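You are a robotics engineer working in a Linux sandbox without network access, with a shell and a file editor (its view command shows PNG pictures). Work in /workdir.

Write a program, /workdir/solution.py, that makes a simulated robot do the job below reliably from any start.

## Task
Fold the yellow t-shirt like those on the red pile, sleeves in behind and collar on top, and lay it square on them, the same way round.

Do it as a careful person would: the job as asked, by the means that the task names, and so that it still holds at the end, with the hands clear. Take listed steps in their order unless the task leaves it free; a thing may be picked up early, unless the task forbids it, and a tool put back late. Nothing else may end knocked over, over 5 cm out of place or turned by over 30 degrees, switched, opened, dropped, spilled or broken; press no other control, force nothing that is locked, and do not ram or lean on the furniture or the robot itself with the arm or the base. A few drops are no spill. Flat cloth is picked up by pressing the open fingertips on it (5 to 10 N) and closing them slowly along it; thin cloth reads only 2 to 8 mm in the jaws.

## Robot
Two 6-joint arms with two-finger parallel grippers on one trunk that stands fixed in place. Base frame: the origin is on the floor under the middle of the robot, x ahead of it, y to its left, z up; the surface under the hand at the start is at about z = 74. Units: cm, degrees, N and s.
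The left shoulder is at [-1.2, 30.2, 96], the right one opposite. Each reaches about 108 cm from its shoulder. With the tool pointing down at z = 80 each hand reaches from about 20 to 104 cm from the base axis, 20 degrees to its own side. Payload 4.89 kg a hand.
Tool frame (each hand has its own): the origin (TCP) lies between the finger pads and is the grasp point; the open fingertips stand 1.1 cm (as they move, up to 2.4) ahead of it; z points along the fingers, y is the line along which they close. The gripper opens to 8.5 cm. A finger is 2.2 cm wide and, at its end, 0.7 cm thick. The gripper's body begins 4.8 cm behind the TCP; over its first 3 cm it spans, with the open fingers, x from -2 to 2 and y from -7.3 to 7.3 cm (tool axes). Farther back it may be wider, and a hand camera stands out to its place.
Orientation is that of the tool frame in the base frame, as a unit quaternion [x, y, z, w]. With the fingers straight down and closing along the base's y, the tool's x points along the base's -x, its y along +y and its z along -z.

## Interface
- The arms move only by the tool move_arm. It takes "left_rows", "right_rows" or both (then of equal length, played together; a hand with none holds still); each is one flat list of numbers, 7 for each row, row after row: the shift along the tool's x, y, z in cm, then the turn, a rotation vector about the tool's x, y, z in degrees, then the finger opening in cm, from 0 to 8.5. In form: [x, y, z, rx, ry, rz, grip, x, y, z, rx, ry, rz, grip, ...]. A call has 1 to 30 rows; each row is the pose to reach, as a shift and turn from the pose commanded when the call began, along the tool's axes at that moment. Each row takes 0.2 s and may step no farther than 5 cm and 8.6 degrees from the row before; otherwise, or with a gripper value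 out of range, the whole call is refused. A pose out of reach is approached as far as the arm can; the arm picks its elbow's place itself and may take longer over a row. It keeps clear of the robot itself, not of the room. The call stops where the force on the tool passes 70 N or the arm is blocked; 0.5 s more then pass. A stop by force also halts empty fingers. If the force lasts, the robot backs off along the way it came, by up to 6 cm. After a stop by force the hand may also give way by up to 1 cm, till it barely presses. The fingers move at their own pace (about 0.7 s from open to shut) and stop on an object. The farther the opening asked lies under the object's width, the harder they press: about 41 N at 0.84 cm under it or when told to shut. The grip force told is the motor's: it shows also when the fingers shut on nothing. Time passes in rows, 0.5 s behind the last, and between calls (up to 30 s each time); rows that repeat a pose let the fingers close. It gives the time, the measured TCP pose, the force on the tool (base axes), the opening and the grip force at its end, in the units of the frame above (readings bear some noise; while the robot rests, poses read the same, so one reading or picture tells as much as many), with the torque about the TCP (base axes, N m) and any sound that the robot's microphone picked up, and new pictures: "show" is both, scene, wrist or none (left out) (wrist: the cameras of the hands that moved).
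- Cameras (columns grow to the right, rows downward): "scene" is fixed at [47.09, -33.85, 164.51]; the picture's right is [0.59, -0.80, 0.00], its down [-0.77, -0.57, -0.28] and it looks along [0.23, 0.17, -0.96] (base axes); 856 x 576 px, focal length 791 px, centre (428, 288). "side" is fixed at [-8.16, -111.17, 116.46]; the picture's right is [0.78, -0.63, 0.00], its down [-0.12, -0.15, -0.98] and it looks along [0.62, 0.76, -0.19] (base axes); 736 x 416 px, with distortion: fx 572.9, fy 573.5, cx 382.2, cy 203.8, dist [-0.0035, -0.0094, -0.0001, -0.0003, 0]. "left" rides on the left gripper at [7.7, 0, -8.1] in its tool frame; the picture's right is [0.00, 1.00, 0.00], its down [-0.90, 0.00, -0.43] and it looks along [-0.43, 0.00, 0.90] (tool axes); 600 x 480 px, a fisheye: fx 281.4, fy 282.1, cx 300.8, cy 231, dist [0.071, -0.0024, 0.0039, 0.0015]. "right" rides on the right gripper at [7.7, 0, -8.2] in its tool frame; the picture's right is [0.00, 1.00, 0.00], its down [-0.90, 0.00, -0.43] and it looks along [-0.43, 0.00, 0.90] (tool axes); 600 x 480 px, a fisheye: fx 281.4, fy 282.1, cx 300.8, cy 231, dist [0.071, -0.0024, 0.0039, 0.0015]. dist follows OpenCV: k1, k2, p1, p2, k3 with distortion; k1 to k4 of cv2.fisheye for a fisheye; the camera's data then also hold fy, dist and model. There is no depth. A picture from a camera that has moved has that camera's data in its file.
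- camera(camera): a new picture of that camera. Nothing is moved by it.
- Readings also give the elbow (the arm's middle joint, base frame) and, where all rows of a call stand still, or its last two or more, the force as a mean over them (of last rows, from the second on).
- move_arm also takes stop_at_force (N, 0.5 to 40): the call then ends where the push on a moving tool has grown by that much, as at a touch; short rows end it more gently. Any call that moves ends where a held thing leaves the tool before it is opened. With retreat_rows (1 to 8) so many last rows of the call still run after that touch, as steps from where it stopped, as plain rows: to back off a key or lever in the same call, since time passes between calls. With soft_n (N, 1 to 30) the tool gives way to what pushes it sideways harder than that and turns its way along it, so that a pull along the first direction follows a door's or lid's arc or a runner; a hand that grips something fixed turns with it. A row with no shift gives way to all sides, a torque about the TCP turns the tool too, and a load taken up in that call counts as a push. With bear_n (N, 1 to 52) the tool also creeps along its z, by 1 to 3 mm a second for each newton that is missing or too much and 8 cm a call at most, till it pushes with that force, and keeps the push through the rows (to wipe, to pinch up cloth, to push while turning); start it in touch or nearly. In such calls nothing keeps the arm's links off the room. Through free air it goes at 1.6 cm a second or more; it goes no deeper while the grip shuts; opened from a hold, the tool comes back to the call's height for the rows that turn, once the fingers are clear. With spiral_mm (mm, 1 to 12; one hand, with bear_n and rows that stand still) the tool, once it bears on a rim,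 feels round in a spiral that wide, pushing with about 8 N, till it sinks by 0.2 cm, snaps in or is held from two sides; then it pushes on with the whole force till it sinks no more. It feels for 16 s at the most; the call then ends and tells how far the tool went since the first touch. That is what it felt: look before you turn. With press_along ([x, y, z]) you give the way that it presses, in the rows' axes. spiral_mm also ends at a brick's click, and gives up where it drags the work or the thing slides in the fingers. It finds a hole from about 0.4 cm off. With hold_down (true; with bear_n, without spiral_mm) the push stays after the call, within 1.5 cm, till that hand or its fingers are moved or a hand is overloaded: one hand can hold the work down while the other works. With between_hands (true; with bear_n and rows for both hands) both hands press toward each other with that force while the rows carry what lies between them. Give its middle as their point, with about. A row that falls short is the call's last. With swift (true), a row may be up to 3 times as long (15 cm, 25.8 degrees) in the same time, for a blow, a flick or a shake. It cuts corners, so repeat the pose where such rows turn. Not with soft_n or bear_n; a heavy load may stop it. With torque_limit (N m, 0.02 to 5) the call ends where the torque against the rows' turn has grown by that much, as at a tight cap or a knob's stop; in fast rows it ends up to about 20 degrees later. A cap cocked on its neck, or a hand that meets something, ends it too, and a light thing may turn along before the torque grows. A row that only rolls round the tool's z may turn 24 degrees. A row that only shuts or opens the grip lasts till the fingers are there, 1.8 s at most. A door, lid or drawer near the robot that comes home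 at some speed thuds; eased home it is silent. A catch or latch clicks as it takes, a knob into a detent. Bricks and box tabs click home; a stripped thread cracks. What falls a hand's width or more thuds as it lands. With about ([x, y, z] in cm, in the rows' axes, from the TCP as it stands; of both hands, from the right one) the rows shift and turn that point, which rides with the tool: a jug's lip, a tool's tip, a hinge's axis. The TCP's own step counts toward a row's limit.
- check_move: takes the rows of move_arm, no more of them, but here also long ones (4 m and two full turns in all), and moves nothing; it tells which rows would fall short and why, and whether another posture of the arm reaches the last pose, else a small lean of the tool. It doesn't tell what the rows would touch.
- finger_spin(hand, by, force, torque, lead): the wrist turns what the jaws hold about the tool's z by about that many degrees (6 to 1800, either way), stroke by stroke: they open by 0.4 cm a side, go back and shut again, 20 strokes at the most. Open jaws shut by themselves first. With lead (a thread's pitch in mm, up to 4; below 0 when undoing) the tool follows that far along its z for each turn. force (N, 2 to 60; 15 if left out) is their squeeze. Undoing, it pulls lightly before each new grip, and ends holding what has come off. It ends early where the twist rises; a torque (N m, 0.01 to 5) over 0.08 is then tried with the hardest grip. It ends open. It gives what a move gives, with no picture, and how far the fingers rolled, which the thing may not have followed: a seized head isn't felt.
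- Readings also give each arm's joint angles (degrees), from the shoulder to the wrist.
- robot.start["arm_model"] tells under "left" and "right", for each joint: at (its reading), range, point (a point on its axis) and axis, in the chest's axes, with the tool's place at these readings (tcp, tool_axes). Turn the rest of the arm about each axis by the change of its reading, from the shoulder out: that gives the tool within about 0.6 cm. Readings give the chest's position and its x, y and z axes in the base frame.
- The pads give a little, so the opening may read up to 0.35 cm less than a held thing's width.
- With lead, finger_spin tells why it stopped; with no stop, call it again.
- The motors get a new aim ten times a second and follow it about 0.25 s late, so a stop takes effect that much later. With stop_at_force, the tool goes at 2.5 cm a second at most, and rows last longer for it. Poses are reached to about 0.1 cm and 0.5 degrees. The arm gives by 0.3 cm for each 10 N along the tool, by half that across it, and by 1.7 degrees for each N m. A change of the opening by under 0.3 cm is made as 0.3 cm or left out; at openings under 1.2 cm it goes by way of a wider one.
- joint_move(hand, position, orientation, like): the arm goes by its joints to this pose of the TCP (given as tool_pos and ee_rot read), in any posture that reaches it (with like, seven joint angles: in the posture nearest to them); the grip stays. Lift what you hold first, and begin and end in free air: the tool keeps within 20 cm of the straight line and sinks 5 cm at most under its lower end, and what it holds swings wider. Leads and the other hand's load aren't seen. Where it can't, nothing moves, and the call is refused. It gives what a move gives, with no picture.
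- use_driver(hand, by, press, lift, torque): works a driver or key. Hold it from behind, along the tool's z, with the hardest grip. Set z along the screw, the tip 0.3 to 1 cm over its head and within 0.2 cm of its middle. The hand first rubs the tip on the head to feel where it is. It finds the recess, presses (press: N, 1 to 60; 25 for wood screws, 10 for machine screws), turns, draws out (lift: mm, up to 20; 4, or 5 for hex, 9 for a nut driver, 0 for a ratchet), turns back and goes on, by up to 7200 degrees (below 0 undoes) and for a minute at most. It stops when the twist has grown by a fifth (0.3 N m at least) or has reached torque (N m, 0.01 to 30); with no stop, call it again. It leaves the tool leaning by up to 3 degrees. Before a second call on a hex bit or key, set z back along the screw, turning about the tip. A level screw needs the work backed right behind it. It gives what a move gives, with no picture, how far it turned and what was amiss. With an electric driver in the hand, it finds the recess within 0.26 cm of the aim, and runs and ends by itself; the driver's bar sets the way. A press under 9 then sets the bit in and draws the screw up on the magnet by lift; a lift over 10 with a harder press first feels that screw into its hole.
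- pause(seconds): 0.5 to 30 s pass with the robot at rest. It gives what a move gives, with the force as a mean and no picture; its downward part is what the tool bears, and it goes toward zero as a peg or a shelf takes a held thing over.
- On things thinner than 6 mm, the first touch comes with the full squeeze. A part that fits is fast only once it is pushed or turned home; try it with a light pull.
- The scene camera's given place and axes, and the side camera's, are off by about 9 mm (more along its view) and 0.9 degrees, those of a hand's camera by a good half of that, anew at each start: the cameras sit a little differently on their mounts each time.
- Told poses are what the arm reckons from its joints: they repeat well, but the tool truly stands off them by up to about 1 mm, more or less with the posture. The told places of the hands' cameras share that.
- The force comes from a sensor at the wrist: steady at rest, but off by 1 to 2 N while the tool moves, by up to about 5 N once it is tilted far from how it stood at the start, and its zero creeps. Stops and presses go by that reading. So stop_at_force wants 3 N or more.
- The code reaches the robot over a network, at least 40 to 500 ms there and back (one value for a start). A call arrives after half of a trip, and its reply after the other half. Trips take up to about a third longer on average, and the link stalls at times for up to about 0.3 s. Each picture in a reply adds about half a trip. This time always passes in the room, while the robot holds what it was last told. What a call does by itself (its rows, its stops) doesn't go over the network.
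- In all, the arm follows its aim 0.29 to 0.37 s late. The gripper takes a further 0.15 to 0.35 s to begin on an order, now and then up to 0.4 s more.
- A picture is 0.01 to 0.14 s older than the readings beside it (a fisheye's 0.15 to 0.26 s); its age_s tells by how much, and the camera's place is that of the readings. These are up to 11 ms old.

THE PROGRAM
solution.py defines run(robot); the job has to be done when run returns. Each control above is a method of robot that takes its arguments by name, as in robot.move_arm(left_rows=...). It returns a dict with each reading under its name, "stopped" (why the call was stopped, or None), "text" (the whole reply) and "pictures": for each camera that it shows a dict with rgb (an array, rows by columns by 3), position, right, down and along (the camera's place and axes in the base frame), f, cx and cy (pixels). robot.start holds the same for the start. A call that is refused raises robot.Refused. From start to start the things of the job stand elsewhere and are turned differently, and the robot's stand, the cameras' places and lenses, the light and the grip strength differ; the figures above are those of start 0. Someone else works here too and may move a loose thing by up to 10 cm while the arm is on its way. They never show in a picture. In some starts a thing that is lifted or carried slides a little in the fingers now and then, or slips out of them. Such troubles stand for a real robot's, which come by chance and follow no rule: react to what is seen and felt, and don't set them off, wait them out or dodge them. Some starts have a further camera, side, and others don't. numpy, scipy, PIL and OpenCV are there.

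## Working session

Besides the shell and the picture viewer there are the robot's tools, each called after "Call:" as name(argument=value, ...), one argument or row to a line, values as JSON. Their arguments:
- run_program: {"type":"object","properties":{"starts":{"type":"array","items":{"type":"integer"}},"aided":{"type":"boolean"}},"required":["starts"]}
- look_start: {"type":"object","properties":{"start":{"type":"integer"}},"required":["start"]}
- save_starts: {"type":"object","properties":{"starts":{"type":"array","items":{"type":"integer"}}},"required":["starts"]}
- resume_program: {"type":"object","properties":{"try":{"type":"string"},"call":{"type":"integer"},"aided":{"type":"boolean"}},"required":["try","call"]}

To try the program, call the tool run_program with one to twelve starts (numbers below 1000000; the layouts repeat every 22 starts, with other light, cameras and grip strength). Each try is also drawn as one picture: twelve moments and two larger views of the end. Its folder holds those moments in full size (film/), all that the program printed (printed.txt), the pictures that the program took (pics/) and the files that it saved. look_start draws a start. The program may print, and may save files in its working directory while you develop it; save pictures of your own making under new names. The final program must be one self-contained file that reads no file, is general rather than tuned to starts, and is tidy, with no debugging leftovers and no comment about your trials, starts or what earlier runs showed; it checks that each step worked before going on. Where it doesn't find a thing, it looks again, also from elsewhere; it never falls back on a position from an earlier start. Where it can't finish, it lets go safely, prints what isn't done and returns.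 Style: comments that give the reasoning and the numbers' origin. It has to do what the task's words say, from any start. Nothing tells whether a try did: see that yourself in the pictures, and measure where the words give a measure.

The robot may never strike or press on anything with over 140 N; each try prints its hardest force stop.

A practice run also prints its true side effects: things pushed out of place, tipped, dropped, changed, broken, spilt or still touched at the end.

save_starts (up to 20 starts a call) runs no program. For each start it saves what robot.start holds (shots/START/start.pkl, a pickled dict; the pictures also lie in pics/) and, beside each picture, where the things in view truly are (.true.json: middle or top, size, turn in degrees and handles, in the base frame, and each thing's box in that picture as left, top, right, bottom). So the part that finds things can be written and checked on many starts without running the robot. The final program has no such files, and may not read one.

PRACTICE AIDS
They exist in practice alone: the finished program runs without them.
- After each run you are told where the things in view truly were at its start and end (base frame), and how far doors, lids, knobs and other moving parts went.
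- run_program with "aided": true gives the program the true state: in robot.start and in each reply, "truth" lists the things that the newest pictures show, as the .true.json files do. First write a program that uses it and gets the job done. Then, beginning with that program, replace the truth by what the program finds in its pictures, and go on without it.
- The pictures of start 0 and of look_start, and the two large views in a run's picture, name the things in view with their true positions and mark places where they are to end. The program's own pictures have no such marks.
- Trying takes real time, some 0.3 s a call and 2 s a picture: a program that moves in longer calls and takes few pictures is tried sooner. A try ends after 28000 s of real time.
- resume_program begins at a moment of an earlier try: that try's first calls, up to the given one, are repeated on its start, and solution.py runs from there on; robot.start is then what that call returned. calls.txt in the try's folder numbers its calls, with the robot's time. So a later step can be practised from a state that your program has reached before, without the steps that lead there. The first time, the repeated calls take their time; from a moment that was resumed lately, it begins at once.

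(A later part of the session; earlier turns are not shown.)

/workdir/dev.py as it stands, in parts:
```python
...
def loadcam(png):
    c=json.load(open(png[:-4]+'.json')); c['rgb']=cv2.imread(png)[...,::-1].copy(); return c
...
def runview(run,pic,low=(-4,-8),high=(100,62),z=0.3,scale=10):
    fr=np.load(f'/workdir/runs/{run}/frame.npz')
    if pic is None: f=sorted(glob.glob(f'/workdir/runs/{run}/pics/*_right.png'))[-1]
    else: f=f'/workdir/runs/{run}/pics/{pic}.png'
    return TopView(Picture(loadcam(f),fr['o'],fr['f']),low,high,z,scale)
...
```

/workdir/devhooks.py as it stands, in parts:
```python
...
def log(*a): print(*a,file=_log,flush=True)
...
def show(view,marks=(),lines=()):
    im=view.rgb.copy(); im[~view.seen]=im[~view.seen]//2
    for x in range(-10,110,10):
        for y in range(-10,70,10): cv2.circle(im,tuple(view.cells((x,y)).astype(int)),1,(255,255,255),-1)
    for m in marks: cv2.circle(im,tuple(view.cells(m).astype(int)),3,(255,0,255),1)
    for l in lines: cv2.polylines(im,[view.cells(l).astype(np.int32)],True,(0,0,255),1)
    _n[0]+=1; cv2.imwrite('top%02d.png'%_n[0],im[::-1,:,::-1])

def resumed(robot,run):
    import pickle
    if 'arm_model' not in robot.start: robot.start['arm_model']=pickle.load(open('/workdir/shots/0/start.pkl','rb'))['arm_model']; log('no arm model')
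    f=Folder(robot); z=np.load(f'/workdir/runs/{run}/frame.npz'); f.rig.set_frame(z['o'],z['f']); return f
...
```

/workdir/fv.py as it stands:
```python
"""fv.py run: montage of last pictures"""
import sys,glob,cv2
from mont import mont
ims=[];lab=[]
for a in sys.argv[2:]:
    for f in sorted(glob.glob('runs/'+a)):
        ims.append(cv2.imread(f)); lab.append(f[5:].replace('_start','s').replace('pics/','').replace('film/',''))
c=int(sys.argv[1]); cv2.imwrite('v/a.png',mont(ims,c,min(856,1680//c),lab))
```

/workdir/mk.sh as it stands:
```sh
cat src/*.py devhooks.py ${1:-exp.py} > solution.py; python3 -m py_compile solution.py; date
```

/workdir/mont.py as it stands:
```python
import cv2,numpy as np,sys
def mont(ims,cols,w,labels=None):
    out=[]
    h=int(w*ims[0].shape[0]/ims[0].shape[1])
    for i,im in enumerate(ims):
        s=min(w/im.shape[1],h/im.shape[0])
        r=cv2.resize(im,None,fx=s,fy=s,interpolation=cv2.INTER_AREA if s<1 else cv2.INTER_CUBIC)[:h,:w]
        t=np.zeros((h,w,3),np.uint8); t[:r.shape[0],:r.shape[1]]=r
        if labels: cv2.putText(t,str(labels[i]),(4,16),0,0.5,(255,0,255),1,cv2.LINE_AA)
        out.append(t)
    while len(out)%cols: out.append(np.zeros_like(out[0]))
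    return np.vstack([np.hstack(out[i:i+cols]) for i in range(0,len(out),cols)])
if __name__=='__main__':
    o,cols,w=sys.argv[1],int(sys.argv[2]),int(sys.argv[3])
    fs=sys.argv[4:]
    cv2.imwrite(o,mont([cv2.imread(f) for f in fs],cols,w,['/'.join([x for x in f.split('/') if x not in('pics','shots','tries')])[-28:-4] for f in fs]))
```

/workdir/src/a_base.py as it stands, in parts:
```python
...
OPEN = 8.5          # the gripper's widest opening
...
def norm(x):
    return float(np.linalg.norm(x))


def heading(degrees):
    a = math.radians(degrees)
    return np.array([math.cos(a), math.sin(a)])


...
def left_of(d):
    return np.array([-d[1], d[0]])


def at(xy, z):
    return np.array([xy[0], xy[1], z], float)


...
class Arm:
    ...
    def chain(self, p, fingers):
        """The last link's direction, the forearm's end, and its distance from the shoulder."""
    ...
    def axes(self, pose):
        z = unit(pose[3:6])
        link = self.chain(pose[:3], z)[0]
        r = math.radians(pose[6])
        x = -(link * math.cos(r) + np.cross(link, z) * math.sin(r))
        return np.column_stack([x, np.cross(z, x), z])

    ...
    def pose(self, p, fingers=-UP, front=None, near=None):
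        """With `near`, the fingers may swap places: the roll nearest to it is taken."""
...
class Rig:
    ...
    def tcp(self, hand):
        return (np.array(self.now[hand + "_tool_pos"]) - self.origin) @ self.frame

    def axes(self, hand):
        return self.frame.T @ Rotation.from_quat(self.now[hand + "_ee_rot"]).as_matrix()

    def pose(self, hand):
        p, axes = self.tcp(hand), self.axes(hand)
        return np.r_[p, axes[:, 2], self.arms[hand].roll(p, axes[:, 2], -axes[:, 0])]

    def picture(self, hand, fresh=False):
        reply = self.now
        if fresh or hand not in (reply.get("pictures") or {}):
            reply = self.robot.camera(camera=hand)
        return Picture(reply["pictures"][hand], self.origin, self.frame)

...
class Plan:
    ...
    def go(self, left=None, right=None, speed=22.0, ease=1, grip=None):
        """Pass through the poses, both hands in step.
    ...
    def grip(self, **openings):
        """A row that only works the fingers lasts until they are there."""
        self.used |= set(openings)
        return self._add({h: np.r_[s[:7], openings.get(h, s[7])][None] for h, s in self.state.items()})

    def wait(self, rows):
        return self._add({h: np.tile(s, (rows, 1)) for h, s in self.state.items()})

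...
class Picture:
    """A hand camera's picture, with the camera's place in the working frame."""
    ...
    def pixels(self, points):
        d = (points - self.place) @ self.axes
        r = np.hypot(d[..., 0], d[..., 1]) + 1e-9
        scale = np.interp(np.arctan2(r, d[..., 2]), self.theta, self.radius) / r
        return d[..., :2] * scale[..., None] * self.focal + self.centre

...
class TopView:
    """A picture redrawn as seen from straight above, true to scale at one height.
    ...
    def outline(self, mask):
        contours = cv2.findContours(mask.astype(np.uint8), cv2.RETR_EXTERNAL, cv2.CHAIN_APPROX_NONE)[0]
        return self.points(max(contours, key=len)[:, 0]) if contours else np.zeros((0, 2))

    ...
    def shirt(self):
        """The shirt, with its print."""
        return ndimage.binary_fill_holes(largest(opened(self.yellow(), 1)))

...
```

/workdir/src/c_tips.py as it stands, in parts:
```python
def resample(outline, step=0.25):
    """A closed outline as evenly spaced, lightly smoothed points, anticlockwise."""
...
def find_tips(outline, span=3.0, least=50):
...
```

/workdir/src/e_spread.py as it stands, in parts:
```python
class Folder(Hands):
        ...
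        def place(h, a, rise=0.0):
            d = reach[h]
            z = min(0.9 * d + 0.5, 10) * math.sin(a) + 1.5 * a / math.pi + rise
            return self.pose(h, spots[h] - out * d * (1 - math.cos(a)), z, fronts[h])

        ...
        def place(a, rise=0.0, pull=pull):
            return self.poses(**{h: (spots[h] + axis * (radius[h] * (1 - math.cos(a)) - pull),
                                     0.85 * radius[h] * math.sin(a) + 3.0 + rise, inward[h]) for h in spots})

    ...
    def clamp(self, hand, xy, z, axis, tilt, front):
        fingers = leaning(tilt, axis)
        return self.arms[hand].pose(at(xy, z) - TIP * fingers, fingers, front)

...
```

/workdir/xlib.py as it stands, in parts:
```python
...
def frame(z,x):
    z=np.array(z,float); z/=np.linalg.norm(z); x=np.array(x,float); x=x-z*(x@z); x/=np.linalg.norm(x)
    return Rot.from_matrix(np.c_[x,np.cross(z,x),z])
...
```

View /workdir/v/b.png

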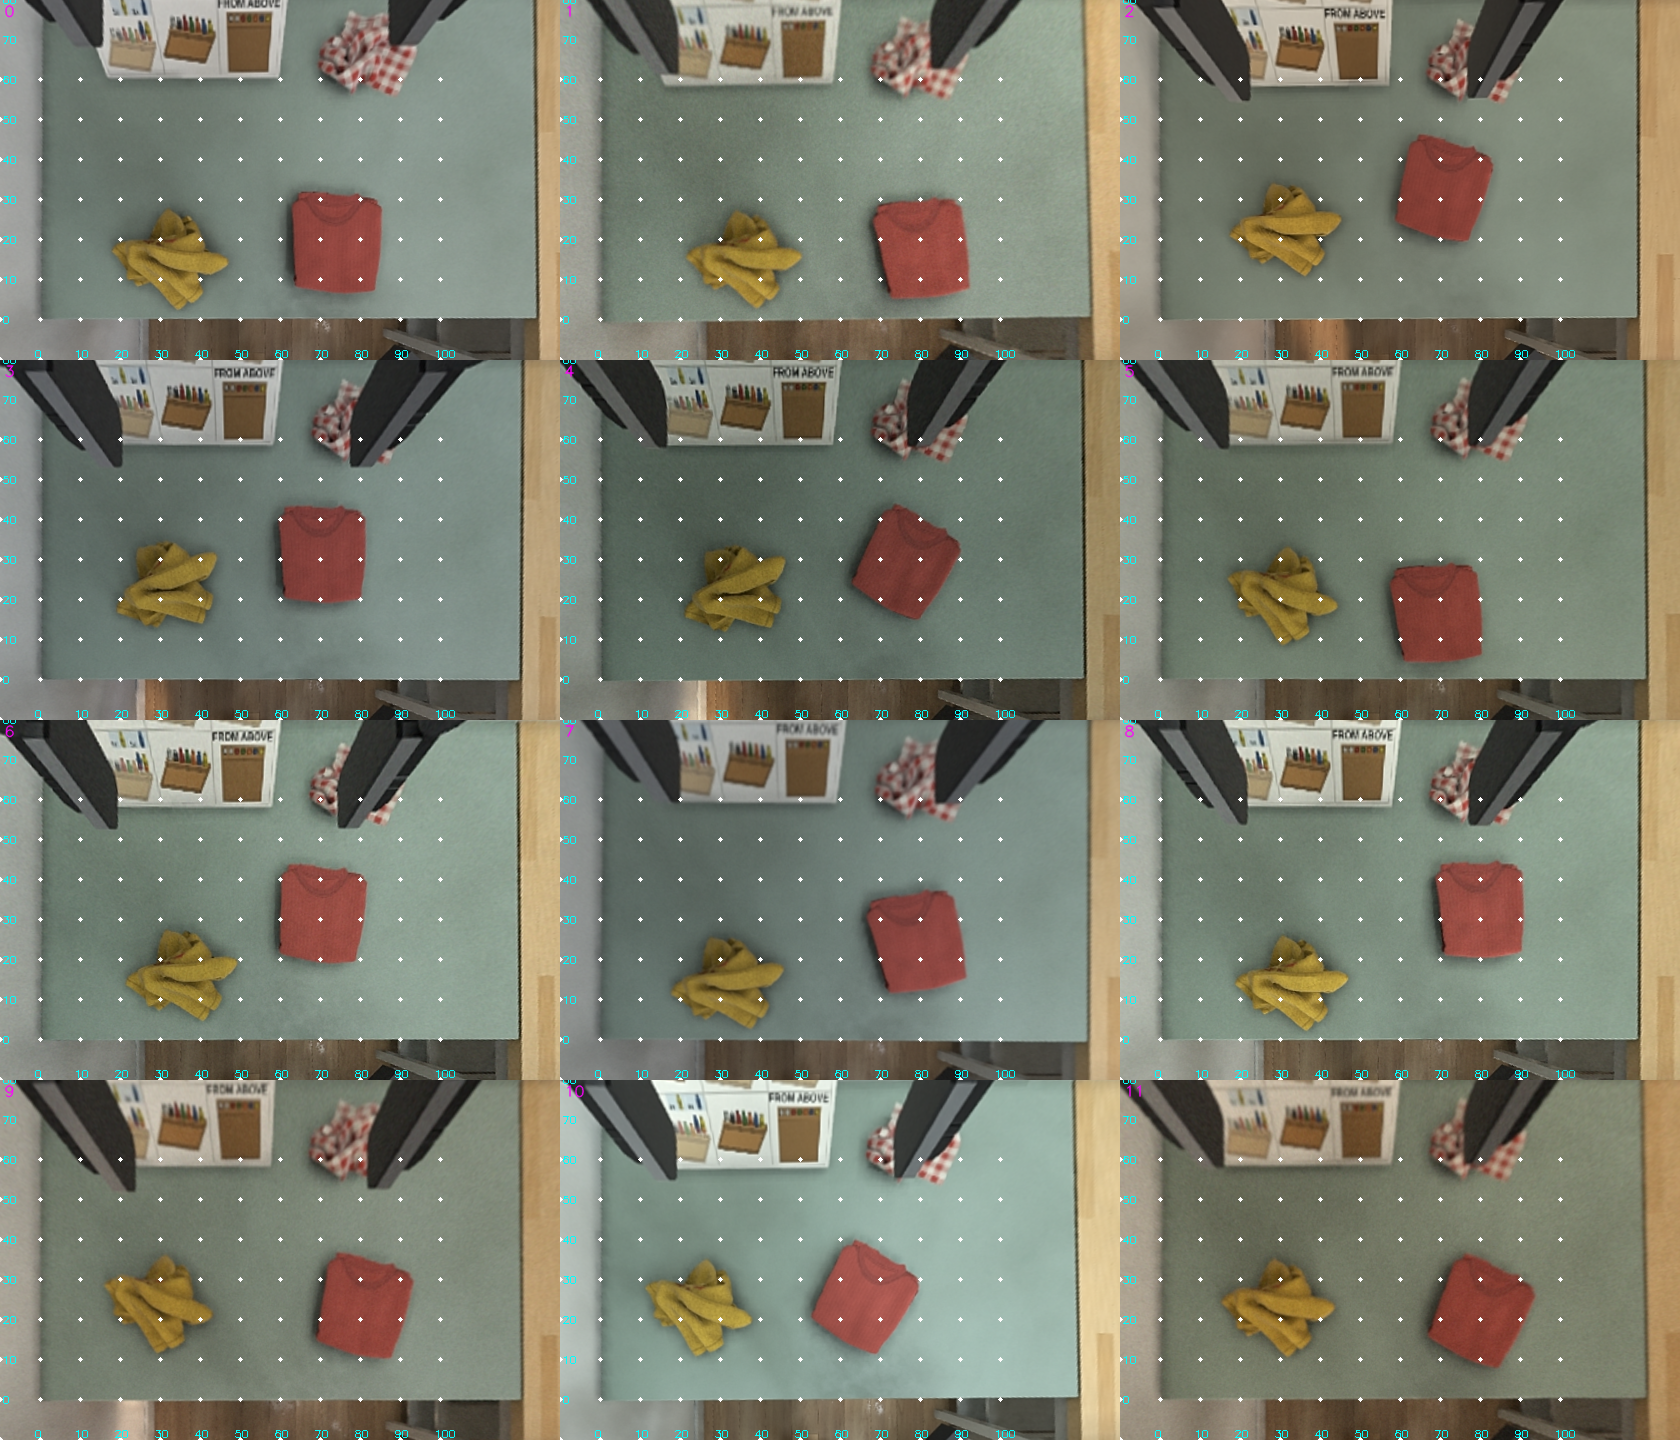

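```bash
cd /workdir; cat > exp.py <<'E'
class PILE: centre=np.array([74.9,35.2]); axis=heading(95.4)
def top(f,c=PILE.centre,z=6.0,h=26):
    f.run(f.rig.plan().go(right=f.pose("right", c + (0, 1), h, heading(90)), grip=OPEN, ease=2).wait(2), look=True)
    show(TopView(f.rig.picture("right"), c - 20, c + 20, z, 14.0))
def probe(f,robot,poses):
    rig=f.rig; p,axes=rig.tcp('right'),rig.axes('right'); rows=[]
    for q in poses: rows+=[*((q[:3]-p)@axes),*Rotation.from_matrix(axes.T@rig.right.axes(q)).as_rotvec(degrees=True),8.5]
    r=robot.check_move(right_rows=[float(x) for x in rows]); return r['text'] if isinstance(r,dict) else str(r)
def run(robot):
    f=resumed(robot,'007_start12'); rig=f.rig; P=PILE; ax=P.axis; side=-left_of(ax); depth=6.8; hang=24.3-depth
    try:
        end = P.centre + ax * (24.3 / 2 - hang)
        path = [f.clamp("right", end + ax * d * (hang + 3), 5.0 + z * hang, ax, t, side) for d, z, t in ((0.82, 0.84, 5), (0.55, 0.6, 10), (0.27, 0.3, 10), (0.0, 0.0, 10))]
        f.run(rig.plan().go(right=path, speed=14, ease=2), look=True)
        f.run(rig.plan().grip(right=5.0).go(right=[f.clamp('right',end-1*ax,8,ax,5,side),f.clamp('right',end-3*ax,11,ax,0,side),f.clamp('right',end-5*ax,15,ax,0,side)],speed=12),look=True)
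        top(f)
        plan=rig.plan()
        for x in (-4,4):
            c=P.centre-9.5*ax+x*side
            plan.go(right=f.pose('right',c,10,ax)).go(right=f.pose('right',c,3.2,ax),speed=8).wait(3); f.run(plan); plan=rig.plan().go(right=f.pose('right',c,10,ax))
        f.run(plan); top(f)
        b=rig.right.base[:2]
        for hd,off in ((100,-5),(115,-35),(100,25)):
          for r in (30,35,40,45):
            a=heading(hd+off); xy=b+r*heading(hd)
            poses=[f.clamp('right',xy,z,a,t,-left_of(a)) for z,t in [(14,0)]+[(5.6,t) for t in range(0,56,5)]]
            log(hd,off,r,np.array([rig.right.chain(q[:3],q[3:6])[2] for q in poses]),probe(f,robot,poses)[:330].replace('\n',' | '))
    except Trouble as e:
        print(e); log(e)
E
sh mk.sh
```

```text
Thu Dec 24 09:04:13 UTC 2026
```

Call:
resume_program(
  try="017_start12",
  call=44,
  aided=true,
)

```text
start 12: the program ran to its end; ended at 189 s after 19 calls; force stops 0; side effects: none; picture: runs/019_start12/film.png
truly, at the start (base frame, cm): yellow t-shirt middle [66.1, -39.2, 76.6], its own corners (two of the hem, then the upper outer ends) [[60.1, -39.3, 74.6], [64.3, -35.9, 74.2], [65.7, -42.7, 74.1], [71.3, -25.6, 74.7]], the middle of its top edge [71.2, -37.1, 74.2], 20% lying open; folded red t-shirt middle [50.7, -80.0, 77.1], turned -130.0 degrees; folded red t-shirt middle [51.5, -81.2, 75.0], turned -132.0 degrees
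truly, at the end (base frame, cm): yellow t-shirt middle [49.3, -79.5, 79.9], its own corners (two of the hem, then the upper outer ends) [[61.4, -85.1, 78.2], [51.7, -89.4, 78.9], [50.1, -75.9, 79.0], [49.9, -81.7, 79.9]], the middle of its top edge [57.8, -88.9, 78.3], 24% lying open; folded red t-shirt middle [50.7, -79.9, 77.1], turned -130.0 degrees; folded red t-shirt middle [51.4, -81.1, 75.0], turned -132.0 degrees; checked napkin middle [69.1, -102.7, 75.5], its own corners [[69.9, -97.9, 74.1], [78.4, -98.7, 74.1], [79.0, -109.5, 74.1], [55.6, -102.4, 74.1]], 33% lying open
```

```bash
cd /workdir; sed 's/ l \[.*r \[/ r [/' runs/019_start12/log.txt; python3 fv.py 3 '019_start12/top*' '019_start12/pics/*right.png'
```

```text
t170.2 rt174 rows13 r [75.4 30.2  5.5] tilt11 roll-73 w0.96 F [-0.6  6.2  9.9] 
   truth [70.7 46.6  4.3] [80.4 42.8  5. ] [72.3 32.2  4.6] [76.6 35.9  5.7] [76.1 46.7  4.3] 0.18 85.6
t174.4 rt208 rows7 r [75.9 24.8 14.6] tilt1 roll-73 w4.99 F [ 0.4  0.1 -1. ] 
   truth [70.8 46.6  4.2] [80.7 42.8  4.9] [72.3 32.2  5. ] [76.6 36.1  5.9] [76.  46.8  4.3] 0.23 84.3
t177.9 rt214 rows14 r [74.9 36.2 25.9] tilt0 roll8 w8.48 F [ 0.  -0.7 -0.8] 
   truth [70.8 46.6  4.2] [80.7 42.8  4.9] [72.3 32.2  5. ] [76.6 36.1  5.9] [76.  46.8  4.3] 0.23 84.3
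t181.4 rt227 rows13 r [71.8 25.6  3.4] tilt0 roll11 w8.55 F [ 0.  -1.1  4.2] 
   truth [70.8 46.6  4.2] [80.7 42.8  4.9] [72.3 32.2  5. ] [76.6 36.1  5.9] [76.  46.8  4.3] 0.23 83.2
t184.5 rt246 rows12 r [79.9 26.2  3.4] tilt0 roll20 w8.61 F [ 1.3 -2.1 10.4] 
   truth [70.7 46.5  4.2] [80.7 42.8  5. ] [72.4 32.1  5. ] [76.6 36.2  5.9] [76.  46.8  4.3] 0.24 83.3
t185.7 rt252 rows2 r [79.7 26.   9.5] tilt0 roll21 w8.48 F [ 0.6  0.  -1.2] 
   truth [70.8 46.6  4.2] [80.7 42.8  4.9] [72.4 32.1  5. ] [76.6 36.1  5.9] [76.  46.8  4.3] 0.24 83.1
t188.0 rt255 rows8 r [74.9 36.3 26.1] tilt0 roll8 w8.48 F [ 0.1 -0.1 -1.2] 
   truth [70.8 46.6  4.2] [80.7 42.8  4.9] [72.4 32.1  5. ] [76.6 36.1  5.9] [76.  46.8  4.3] 0.24 83.1
100 -5 30 [25.1 19.7 17.  14.3 11.5  8.7  5.7  2.9  3.3  4.5  5.9  8.  10.5] right hand would fall short: row 5, 6, 7, 8, 9, 10, 11, 12, 13 (row 5: the arm would meet the robot's body; short by 0.3 cm and 6.0 degrees; no clear posture reaches the last pose from here; it does with the tool turned by [5.0, 24.0, -17.0] degrees about the base axes)
100 -5 35 [29.1 24.6 21.9 19.2 16.6 13.8 11.2  8.5  6.   4.   3.6  5.4  8. ] right hand would fall short: row 7, 8, 9, 10, 11, 12, 13 (row 7: the arm would meet the robot's body; short by 0.3 cm and 7.0 degrees; no clear posture reaches the last pose from here; it does with the tool turned by [-13.0, 11.0, -25.0] degrees about the base axes)
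100 -5 40 [33.4 29.5 26.9 24.3 21.7 19.2 16.8 14.5 12.5 10.9 10.   9.8 10.6] right hand would fall short: row 9, 10, 11, 12, 13 (row 9: the arm would meet the robot's body; short by 0.3 cm and 7.0 degrees; no clear posture reaches the last pose from here; it does with the tool turned by [-7.0, 6.0, -12.0] degrees about the base axes)
100 -5 45 [37.8 34.5 31.9 29.4 26.9 24.5 22.2 20.1 18.3 16.9 15.9 15.6 15.9] right hand would fall short: row 12, 13 (row 12: the arm would meet the robot's body; short by 0.1 cm and 3.0 degrees; no clear posture reaches the last pose from here; it does with the tool turned by [10.0, 11.0, 0.0] degrees about the base axes)
115 -35 30 [25.1 19.7 17.4 15.2 13.  10.8  8.8  7.1  5.9  5.7  6.5  8.1 10.1] right hand would fall short: row 5, 6, 7, 8, 9, 10, 11, 12, 13 (row 5: the arm would meet the robot's body; short by 0.2 cm and 4.0 degrees; no clear posture reaches the last pose from here; it does with the tool turned by [-12.0, -1.0, -9.0] degrees about the base axes)
115 -35 35 [29.1 24.6 22.3 20.2 18.1 16.1 14.3 12.8 11.7 11.1 11.3 12.1 13.4] right hand would fall short: row 8, 9, 10, 11, 12, 13 (row 8: the arm would meet the robot's body; short by 0.3 cm and 7.0 degrees; another posture of the arm reaches the last pose)
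115 -35 40 [33.4 29.5 27.3 25.2 23.2 21.3 19.6 18.2 17.1 16.5 16.3 16.7 17.6] right hand would fall short: row 13 (row 13: the arm would meet the robot's body; short by 0.1 cm and 3.0 degrees; no clear posture reaches the last pose from here; it does with the tool turned by [12.0, 8.0, 0.0] degrees about the base axes)
115 -35 45 [37.8 34.5 32.4 30.3 28.4 26.5 24.9 23.5 22.4 21.7 21.4 21.5 22.1] every row is in reach
100 25 30 [25.1 19.7 17.4 15.1 12.9 10.7  8.7  7.2  6.4  6.4  7.   7.3  6.3] right hand would fall short: row 5, 6, 7, 8, 9, 10, 11, 12, 13 (row 5: the arm would meet the robot's body; short by 0.2 cm and 5.0 degrees; no clear posture reaches the last pose from here; it does with the tool turned by [17.0, -3.0, 25.0] degrees about the base axes)
100 25 35 [29.1 24.6 22.2 19.9 17.6 15.3 13.  10.8  8.7  6.8  5.2  3.9  3.3] right hand would fall short: row 7, 8, 9, 10, 11, 12, 13 (row 7: the arm would meet the robot's body; short by 0.2 cm and 4.0 degrees; no clear posture reaches the last pose from here; it does with the tool turned by [8.0, 9.0, 9.0] degrees about the base axes)
100 25 40 [33.4 29.5 27.2 24.9 22.6 20.4 18.1 16.  14.  12.1 10.5  9.1  8.1] right hand would fall short: row 9, 10, 11, 12, 13 (row 9: the arm would meet the robot's body; short by 0.1 cm and 3.0 degrees; another posture of the arm reaches the last pose)
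100 25 45 [37.8 34.5 32.2 29.9 27.7 25.5 23.4 21.4 19.5 17.8 16.4 15.4 14.7] every row is in reach
```

View /workdir/v/a.png

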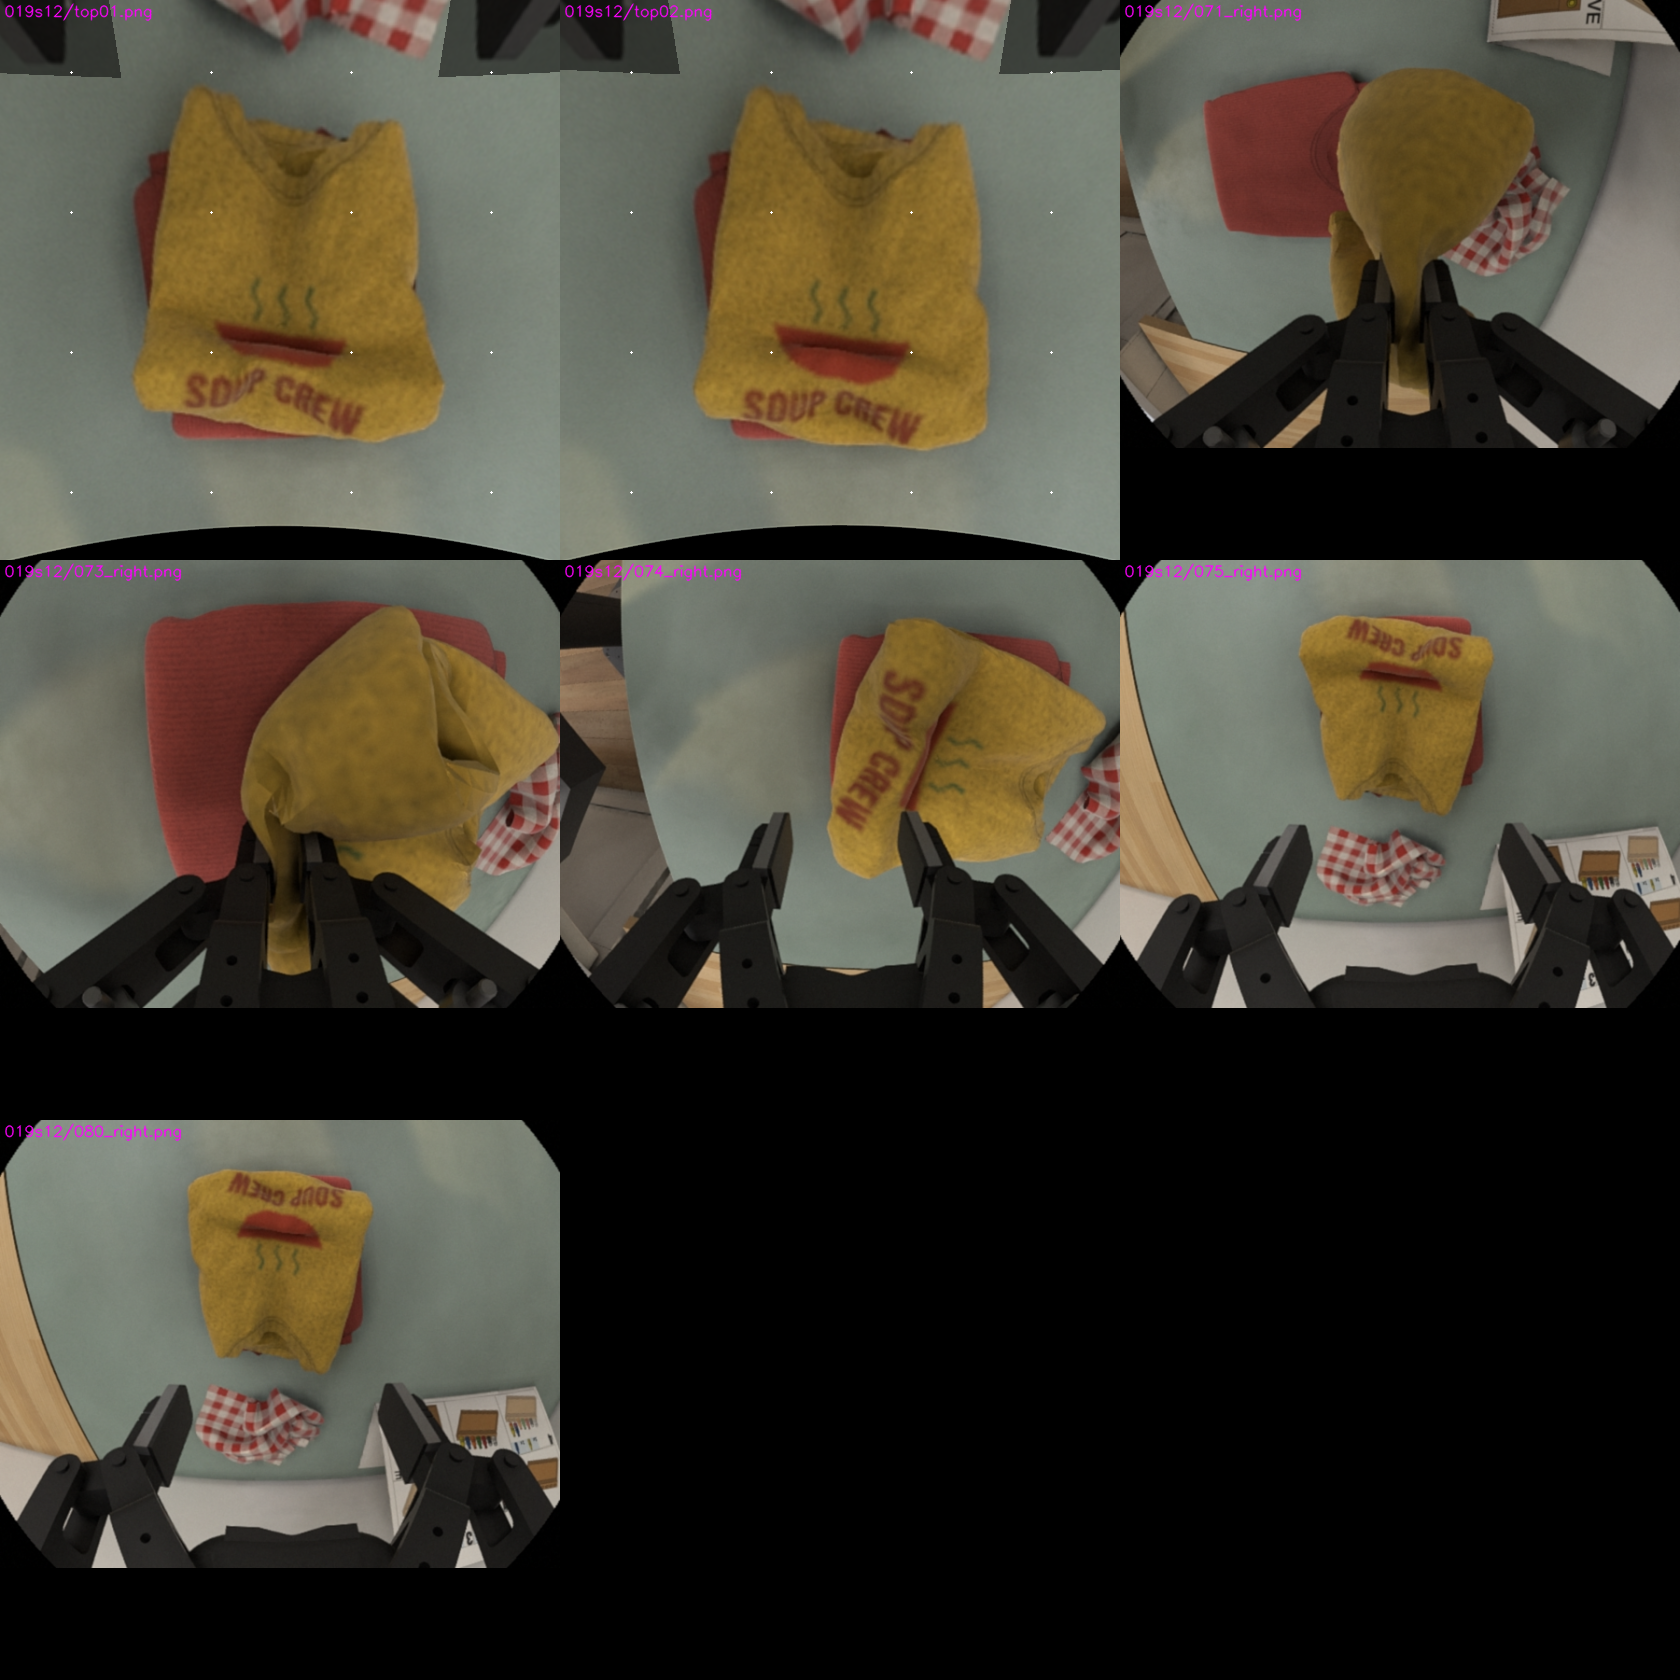

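```bash
cd /workdir; grep -h -E '^(tip|trail|third)' runs/007_start*/log.txt; cat > t10.py <<'E'
from dev import *
v=runview('009_start12','033_right',(-2,-6),(62,54),0.3,10)
ring=resample(v.outline(v.shirt()))
ax=heading(83.5); o=np.array([25.0,0.2])
L=(ring-o)@np.column_stack([-left_of(ax),ax])
im=np.full((900,1000,3),255,np.uint8)
def px(p): return np.c_[500+p[:,0]*16,850-p[:,1]*16].astype(np.int32)
for x in range(-30,31,5): cv2.line(im,(500+x*16,0),(500+x*16,900),(220,220,220)); cv2.putText(im,str(x),(495+x*16,895),0,.4,0)
for y in range(0,51,5): cv2.line(im,(0,850-y*16),(1000,850-y*16),(220,220,220)); cv2.putText(im,str(y),(0,850-y*16),0,.4,0)
cv2.polylines(im,[px(L)],True,(0,0,255),1); cv2.polylines(im,[px(L*[-1,1])],True,(255,0,0),1)
cv2.imwrite('v/a.png',im)
def tri(first,second,point,half,mode):
    n=int(half/0.1); patch=np.dstack([*np.meshgrid(*[np.arange(-n,n+1)*0.1]*2),np.zeros((2*n+1,)*2)])
    ims=[]
    for p in (first,second):
        l=np.log(cv2.GaussianBlur(p.rgb.astype(np.float32),(0,0),1.0)+2); ims.append(l[...,2]-l[...,1])
    best=(np.inf,0)
    for z in np.arange(-0.5,9,0.1):
        c=at(point,0)+(first.place-at(point,0))*z/first.place[2]
        a,b=(cv2.remap(i,p.pixels(c+patch).astype(np.float32),None,cv2.INTER_LINEAR) for i,p in zip(ims,(first,second)))
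        cost=(a-b).var()
        if cost<best[0]: best=(cost,z)
    return round(best[1],1)
import re
for run in ('007_start0','007_start12','007_start23'):
    fr=np.load(f'runs/{run}/frame.npz'); fs=sorted(glob.glob(f'runs/{run}/pics/*_right.png'))[2:]
    tips=[l for l in open(f'runs/{run}/log.txt') if l.startswith('tip')]
    for k,l in enumerate(tips):
        p=np.array([float(x) for x in re.findall(r'[-\d.]+',l)][:2])
        a,b=[Picture(loadcam(f),fr['o'],fr['f']) for f in fs[2*k:2*k+2]]
        view=TopView(a,p-14,p+14,0,8); t=min(find_tips(view.outline(view.shirt()),least=35),key=lambda t:norm(t.place-p))
        print(run,p,[tri(a,b,t.place,h,0) for h in (0.6,1.0,1.6,2.2)])
E
python3 t10.py
```

```text
tip [46.8 14.4] 102.27829439643047 [46.6 14.5  3.9] [1. 0.]
tip [18.4 17.9] 87.08963246751387 [19.  17.7  2.5] [-1.   0.2]
tip [32.1 27.2] 78.57773600831572 [32.4 27.3  2.3] [-0.1  1. ]
trail [37.  19.4] [-1. -0.] 72.4314701191954 40.081036489009705
third [29.   6.6] [0.9 0.4] 52.83895595370297
tip [47.  24.1] 100.6905283565856 [46.5 23.5  3.3] [0.8 0.6]
tip [22.1 10.3] 83.00380978551699 [22.2 10.7  1.5] [-1.  -0.3]
trail [30.1  5.4] [-0.7 -0.7] 78.17588325020319 54.57332483126781
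third [37.7 13.6] [ 0.7 -0.7] 76.82454466481414
tip [48.7 16.2] 100.64135052691299 [48.4 16.3  2.3] [1.  0.2]
tip [21.1 16.1] 86.7885199198228 [20.6 16.7  0.7] [-1.   0.2]
trail [28.7  6.6] [-0.6 -0.8] 81.20938519804812 54.48658900362947
third [38.6 13.3] [ 0.7 -0.7] 76.65750618953875
007_start0 [46.8 14.4] [np.float64(4.1), np.float64(3.9), np.float64(3.7), np.float64(3.5)]
007_start0 [18.4 17.9] [np.float64(1.6), np.float64(2.1), np.float64(2.0), np.float64(1.9)]
007_start0 [32.1 27.2] [np.float64(2.1), np.float64(2.2), np.float64(2.2), np.float64(2.3)]
007_start12 [47.  24.1] [np.float64(3.2), np.float64(3.1), np.float64(3.0), np.float64(3.0)]
007_start12 [22.1 10.3] [np.float64(1.2), np.float64(1.2), np.float64(1.0), np.float64(0.9)]
007_start23 [48.7 16.2] [np.float64(2.4), np.float64(2.2), np.float64(1.9), np.float64(1.8)]
007_start23 [21.1 16.1] [np.float64(0.7), np.float64(0.7), np.float64(0.5), np.float64(0.4)]
```

View /workdir/v/a.png

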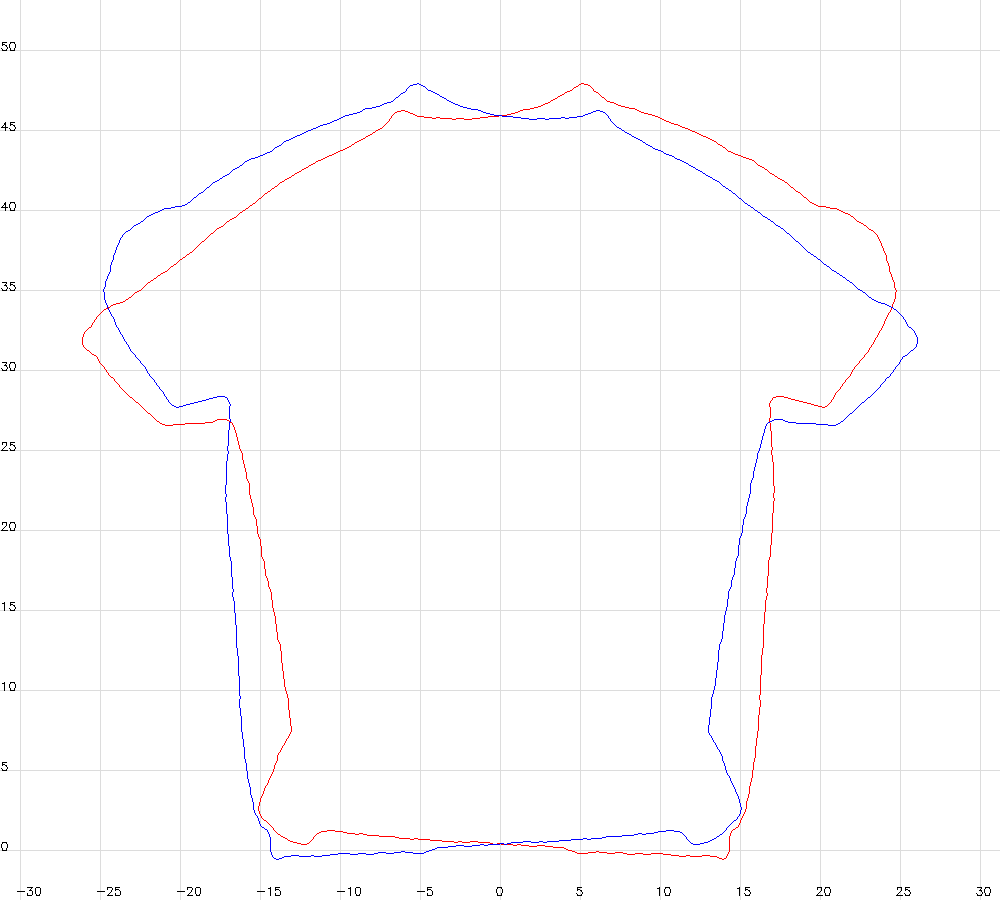

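```bash
cd /workdir; cat runs/007_start12/log.txt | cut -c1-190; ls runs/007_start12/top* runs/007_start0/top*; python3 fv.py 3 '007_start12/top0[45].png' '007_start23/top0[45].png' '007_start0/top0[56].png'
```

```text
t2.6 rt3 l [ 47.   -5.7 108.2] tilt0 roll37 w8.53 F [0.1 0.4 0.3] r [ 60.  -45.  127.6] tilt0 roll-27 w8.53 F [-0.5  0.1 -0.9] 
   truth [ 60.1 -39.3  74.6] [ 64.3 -35.9  74.2] [ 65.7 -42.7  74.1] [ 71.3 -25.6  74.7] [ 71.2 -37.1  74.2] 0.2 82.0
t5.8 rt9 l [ 42.  -26.   26.4] tilt20 roll8 w8.53 F [0.6 0.1 0.5] r [48.7 30.4 18.1] tilt0 roll-71 w8.53 F [-0.1 -0.8 -1. ] 
   truth [39.5 13.1  0.6] [34.2 13.6  0.2] [37.9 19.4  0.1] [21.9 11.2  0.7] [30.1 19.3  0.2] 0.2 82.0
t7.4 rt12 l [ 42.  -26.   26.4] tilt20 roll8 w8.53 F [ 0.3 -0.1  0.5] r [53.3 23.9 18. ] tilt0 roll-68 w8.53 F [-0.4  0.1 -0.6] 
   truth [39.5 13.1  0.6] [34.2 13.6  0.2] [37.9 19.4  0.1] [21.9 11.2  0.7] [30.1 19.3  0.2] 0.2 82.0
tip [47.  24.1] 100.6905283565856 [46.5 23.5  3.3] [0.8 0.6]
t13.0 rt19 l [ 42.  -26.   26.4] tilt20 roll8 w8.53 F [ 0.4 -0.2  0.5] r [18.9  4.8 18.1] tilt0 roll57 w8.53 F [ 0.3  0.6 -0.3] 
   truth [39.5 13.1  0.6] [34.2 13.6  0.2] [37.9 19.4  0.1] [21.9 11.2  0.7] [30.1 19.3  0.2] 0.2 82.0
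t14.6 rt22 l [ 42.  -26.   26.4] tilt20 roll8 w8.53 F [ 0.2 -0.1  0.5] r [16.  12.1 18. ] tilt0 roll61 w8.53 F [ 0.6 -0.6 -1. ] 
   truth [39.5 13.1  0.6] [34.2 13.6  0.2] [37.9 19.4  0.1] [21.9 11.2  0.7] [30.1 19.3  0.2] 0.2 82.0
tip [22.1 10.3] 83.00380978551699 [22.2 10.7  1.5] [-1.  -0.3]
t16.7 rt25 l [ 42.  -26.   26.4] tilt20 roll8 w8.53 F [ 0.3 -0.1  0.3] r [23.1 11.  12. ] tilt0 roll57 w4.00 F [-0.   0.4 -0.7] 
   truth [39.5 13.1  0.6] [34.2 13.6  0.2] [37.9 19.4  0.1] [21.9 11.2  0.7] [30.1 19.3  0.2] 0.2 82.0
t23.9 rt81 l [ 42.  -26.   26.4] tilt20 roll8 w8.53 F [ 0.4 -0.2  0.3] r [23.1 10.9  0.2] tilt0 roll57 w0.52 F [ 0.8 -3.5 13.1] 
   truth [39.5 13.1  0.6] [34.2 13.6  0.2] [37.9 19.4  0.1] [22.2 10.9  1.5] [30.1 19.3  0.2] 0.2 82.0
t28.8 rt123 l [ 42.  -26.   26.4] tilt20 roll8 w8.53 F [ 0.4 -0.6  0.6] r [28.4  6.3 62.5] tilt8 roll13 w0.31 F [ 0.  -0.3 -1.9] 
   truth [33.   4.3 24.3] [26.7  4.1  8. ] [32.6  8.1 12.3] [27.8  6.8 63.8] [23.7  7.3 37.3] 0.13 138.0
t33.8 rt160 l [31.2  3.  24. ] tilt1 roll-2 w8.53 F [ 0.  -0.4  0.1] r [61.7 47.6 14. ] tilt0 roll-3 w0.31 F [-0.4 -1.  -0.8] 
   truth [44.9 17.9  1.9] [30.   5.2  0.2] [39.1 14.6  0.5] [61.8 48.4 15.2] [47.8 37.8  0.2] 0.42 89.6
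trail [30.1  5.4] [-0.7 -0.7] 78.17588325020319 54.57332483126781
t37.5 rt185 l [30.8  6.3  0.2] tilt0 roll-27 w0.23 F [ 1.8 -1.4  9.7] r [61.8 47.6 14. ] tilt0 roll-3 w0.31 F [-0.6 -0.6 -0.8] 
   truth [44.7 17.9  1.8] [30.5  5.9  1. ] [39.  14.6  0.3] [61.9 48.3 15.2] [47.8 37.8  0.2] 0.41 89.6
t41.2 rt211 l [37.1  1.  41.8] tilt19 roll1 w0.23 F [0.6 0.3 0. ] r [46.3 53.7 42.3] tilt14 roll-4 w0.31 F [-0.1 -0.2 -1.8] 
   truth [38.3 21.4 19.7] [37.   0.2 42.4] [39.9 15.9  7.6] [46.2 54.2 43.6] [43.3 42.1 18. ] 0.17 118.1
t47.8 rt256 l [16.2  1.1 14.3] tilt20 roll-12 w0.23 F [0.6 0.1 0.4] r [45.9 24.1 34. ] tilt0 roll-22 w8.53 F [-0.5  0.2 -1.3] 
   truth [25.3 19.5  0.2] [16.1  0.4 14.9] [37.3 14.9  0.1] [24.  51.6  0.5] [30.  41.3  0.2] 0.42 90.5
third [37.7 13.6] [ 0.7 -0.7] 76.82454466481414
t56.2 rt302 l [16.2  1.1 14.3] tilt20 roll-12 w0.23 F [ 0.7 -0.3  0.3] r [36.7 14.4  0.2] tilt0 roll6 w0.39 F [-1.1 -1.5 10.9] 
   truth [25.4 19.1  0.2] [16.1  0.4 14.9] [36.8 14.5  0.1] [24.  51.6  0.6] [30.1 41.   0.2] 0.41 90.5
t60.8 rt340 l [17.   3.1 46.3] tilt29 roll-11 w0.23 F [0.8 1.3 0. ] r [20.4 38.3 44.5] tilt41 roll-65 w0.39 F [-1.2 -1.5 -1.8] 
   truth [21.9  0.1 18.8] [16.9  2.2 46.7] [20.5 38.3 44.3] [11.7 25.3  0.1] [21.1 42.6 19.6] 0.16 122.5
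t65.0 rt371 l [45.9  3.   3.4] tilt19 roll8 w0.23 F [0.6 0.6 0.8] r [56.2 37.4  3.2] tilt0 roll-37 w0.39 F [-1.1 -1.4 -0.7] 
   truth [27.8 -1.6 -1.1] [45.8  2.4  3.9] [56.3 37.3  3. ] [13.3 26.2  0.2] [36.4 41.2  0.2] 0.69 79.6
t69.8 rt388 l [ 41.8 -26.1  26.2] tilt20 roll8 w8.53 F [0.6 0.1 0.2] r [37.1 23.9 50.1] tilt0 roll-30 w8.53 F [-0.2 -0.1 -0.9] 
   truth [27.8 -1.6 -1.1] [46.   2.8  0.2] [59.  38.6  0.9] [13.3 26.2  0.2] [36.4 41.2  0.2] 0.72 77.2
runs/007_start0/top01.png
runs/007_start0/top02.png
runs/007_start0/top03.png
runs/007_start0/top04.png
runs/007_start0/top05.png
runs/007_start0/top06.png
runs/007_start12/top01.png
runs/007_start12/top02.png
runs/007_start12/top03.png
runs/007_start12/top04.png
runs/007_start12/top05.png
runs/007_start12/top06.png
```

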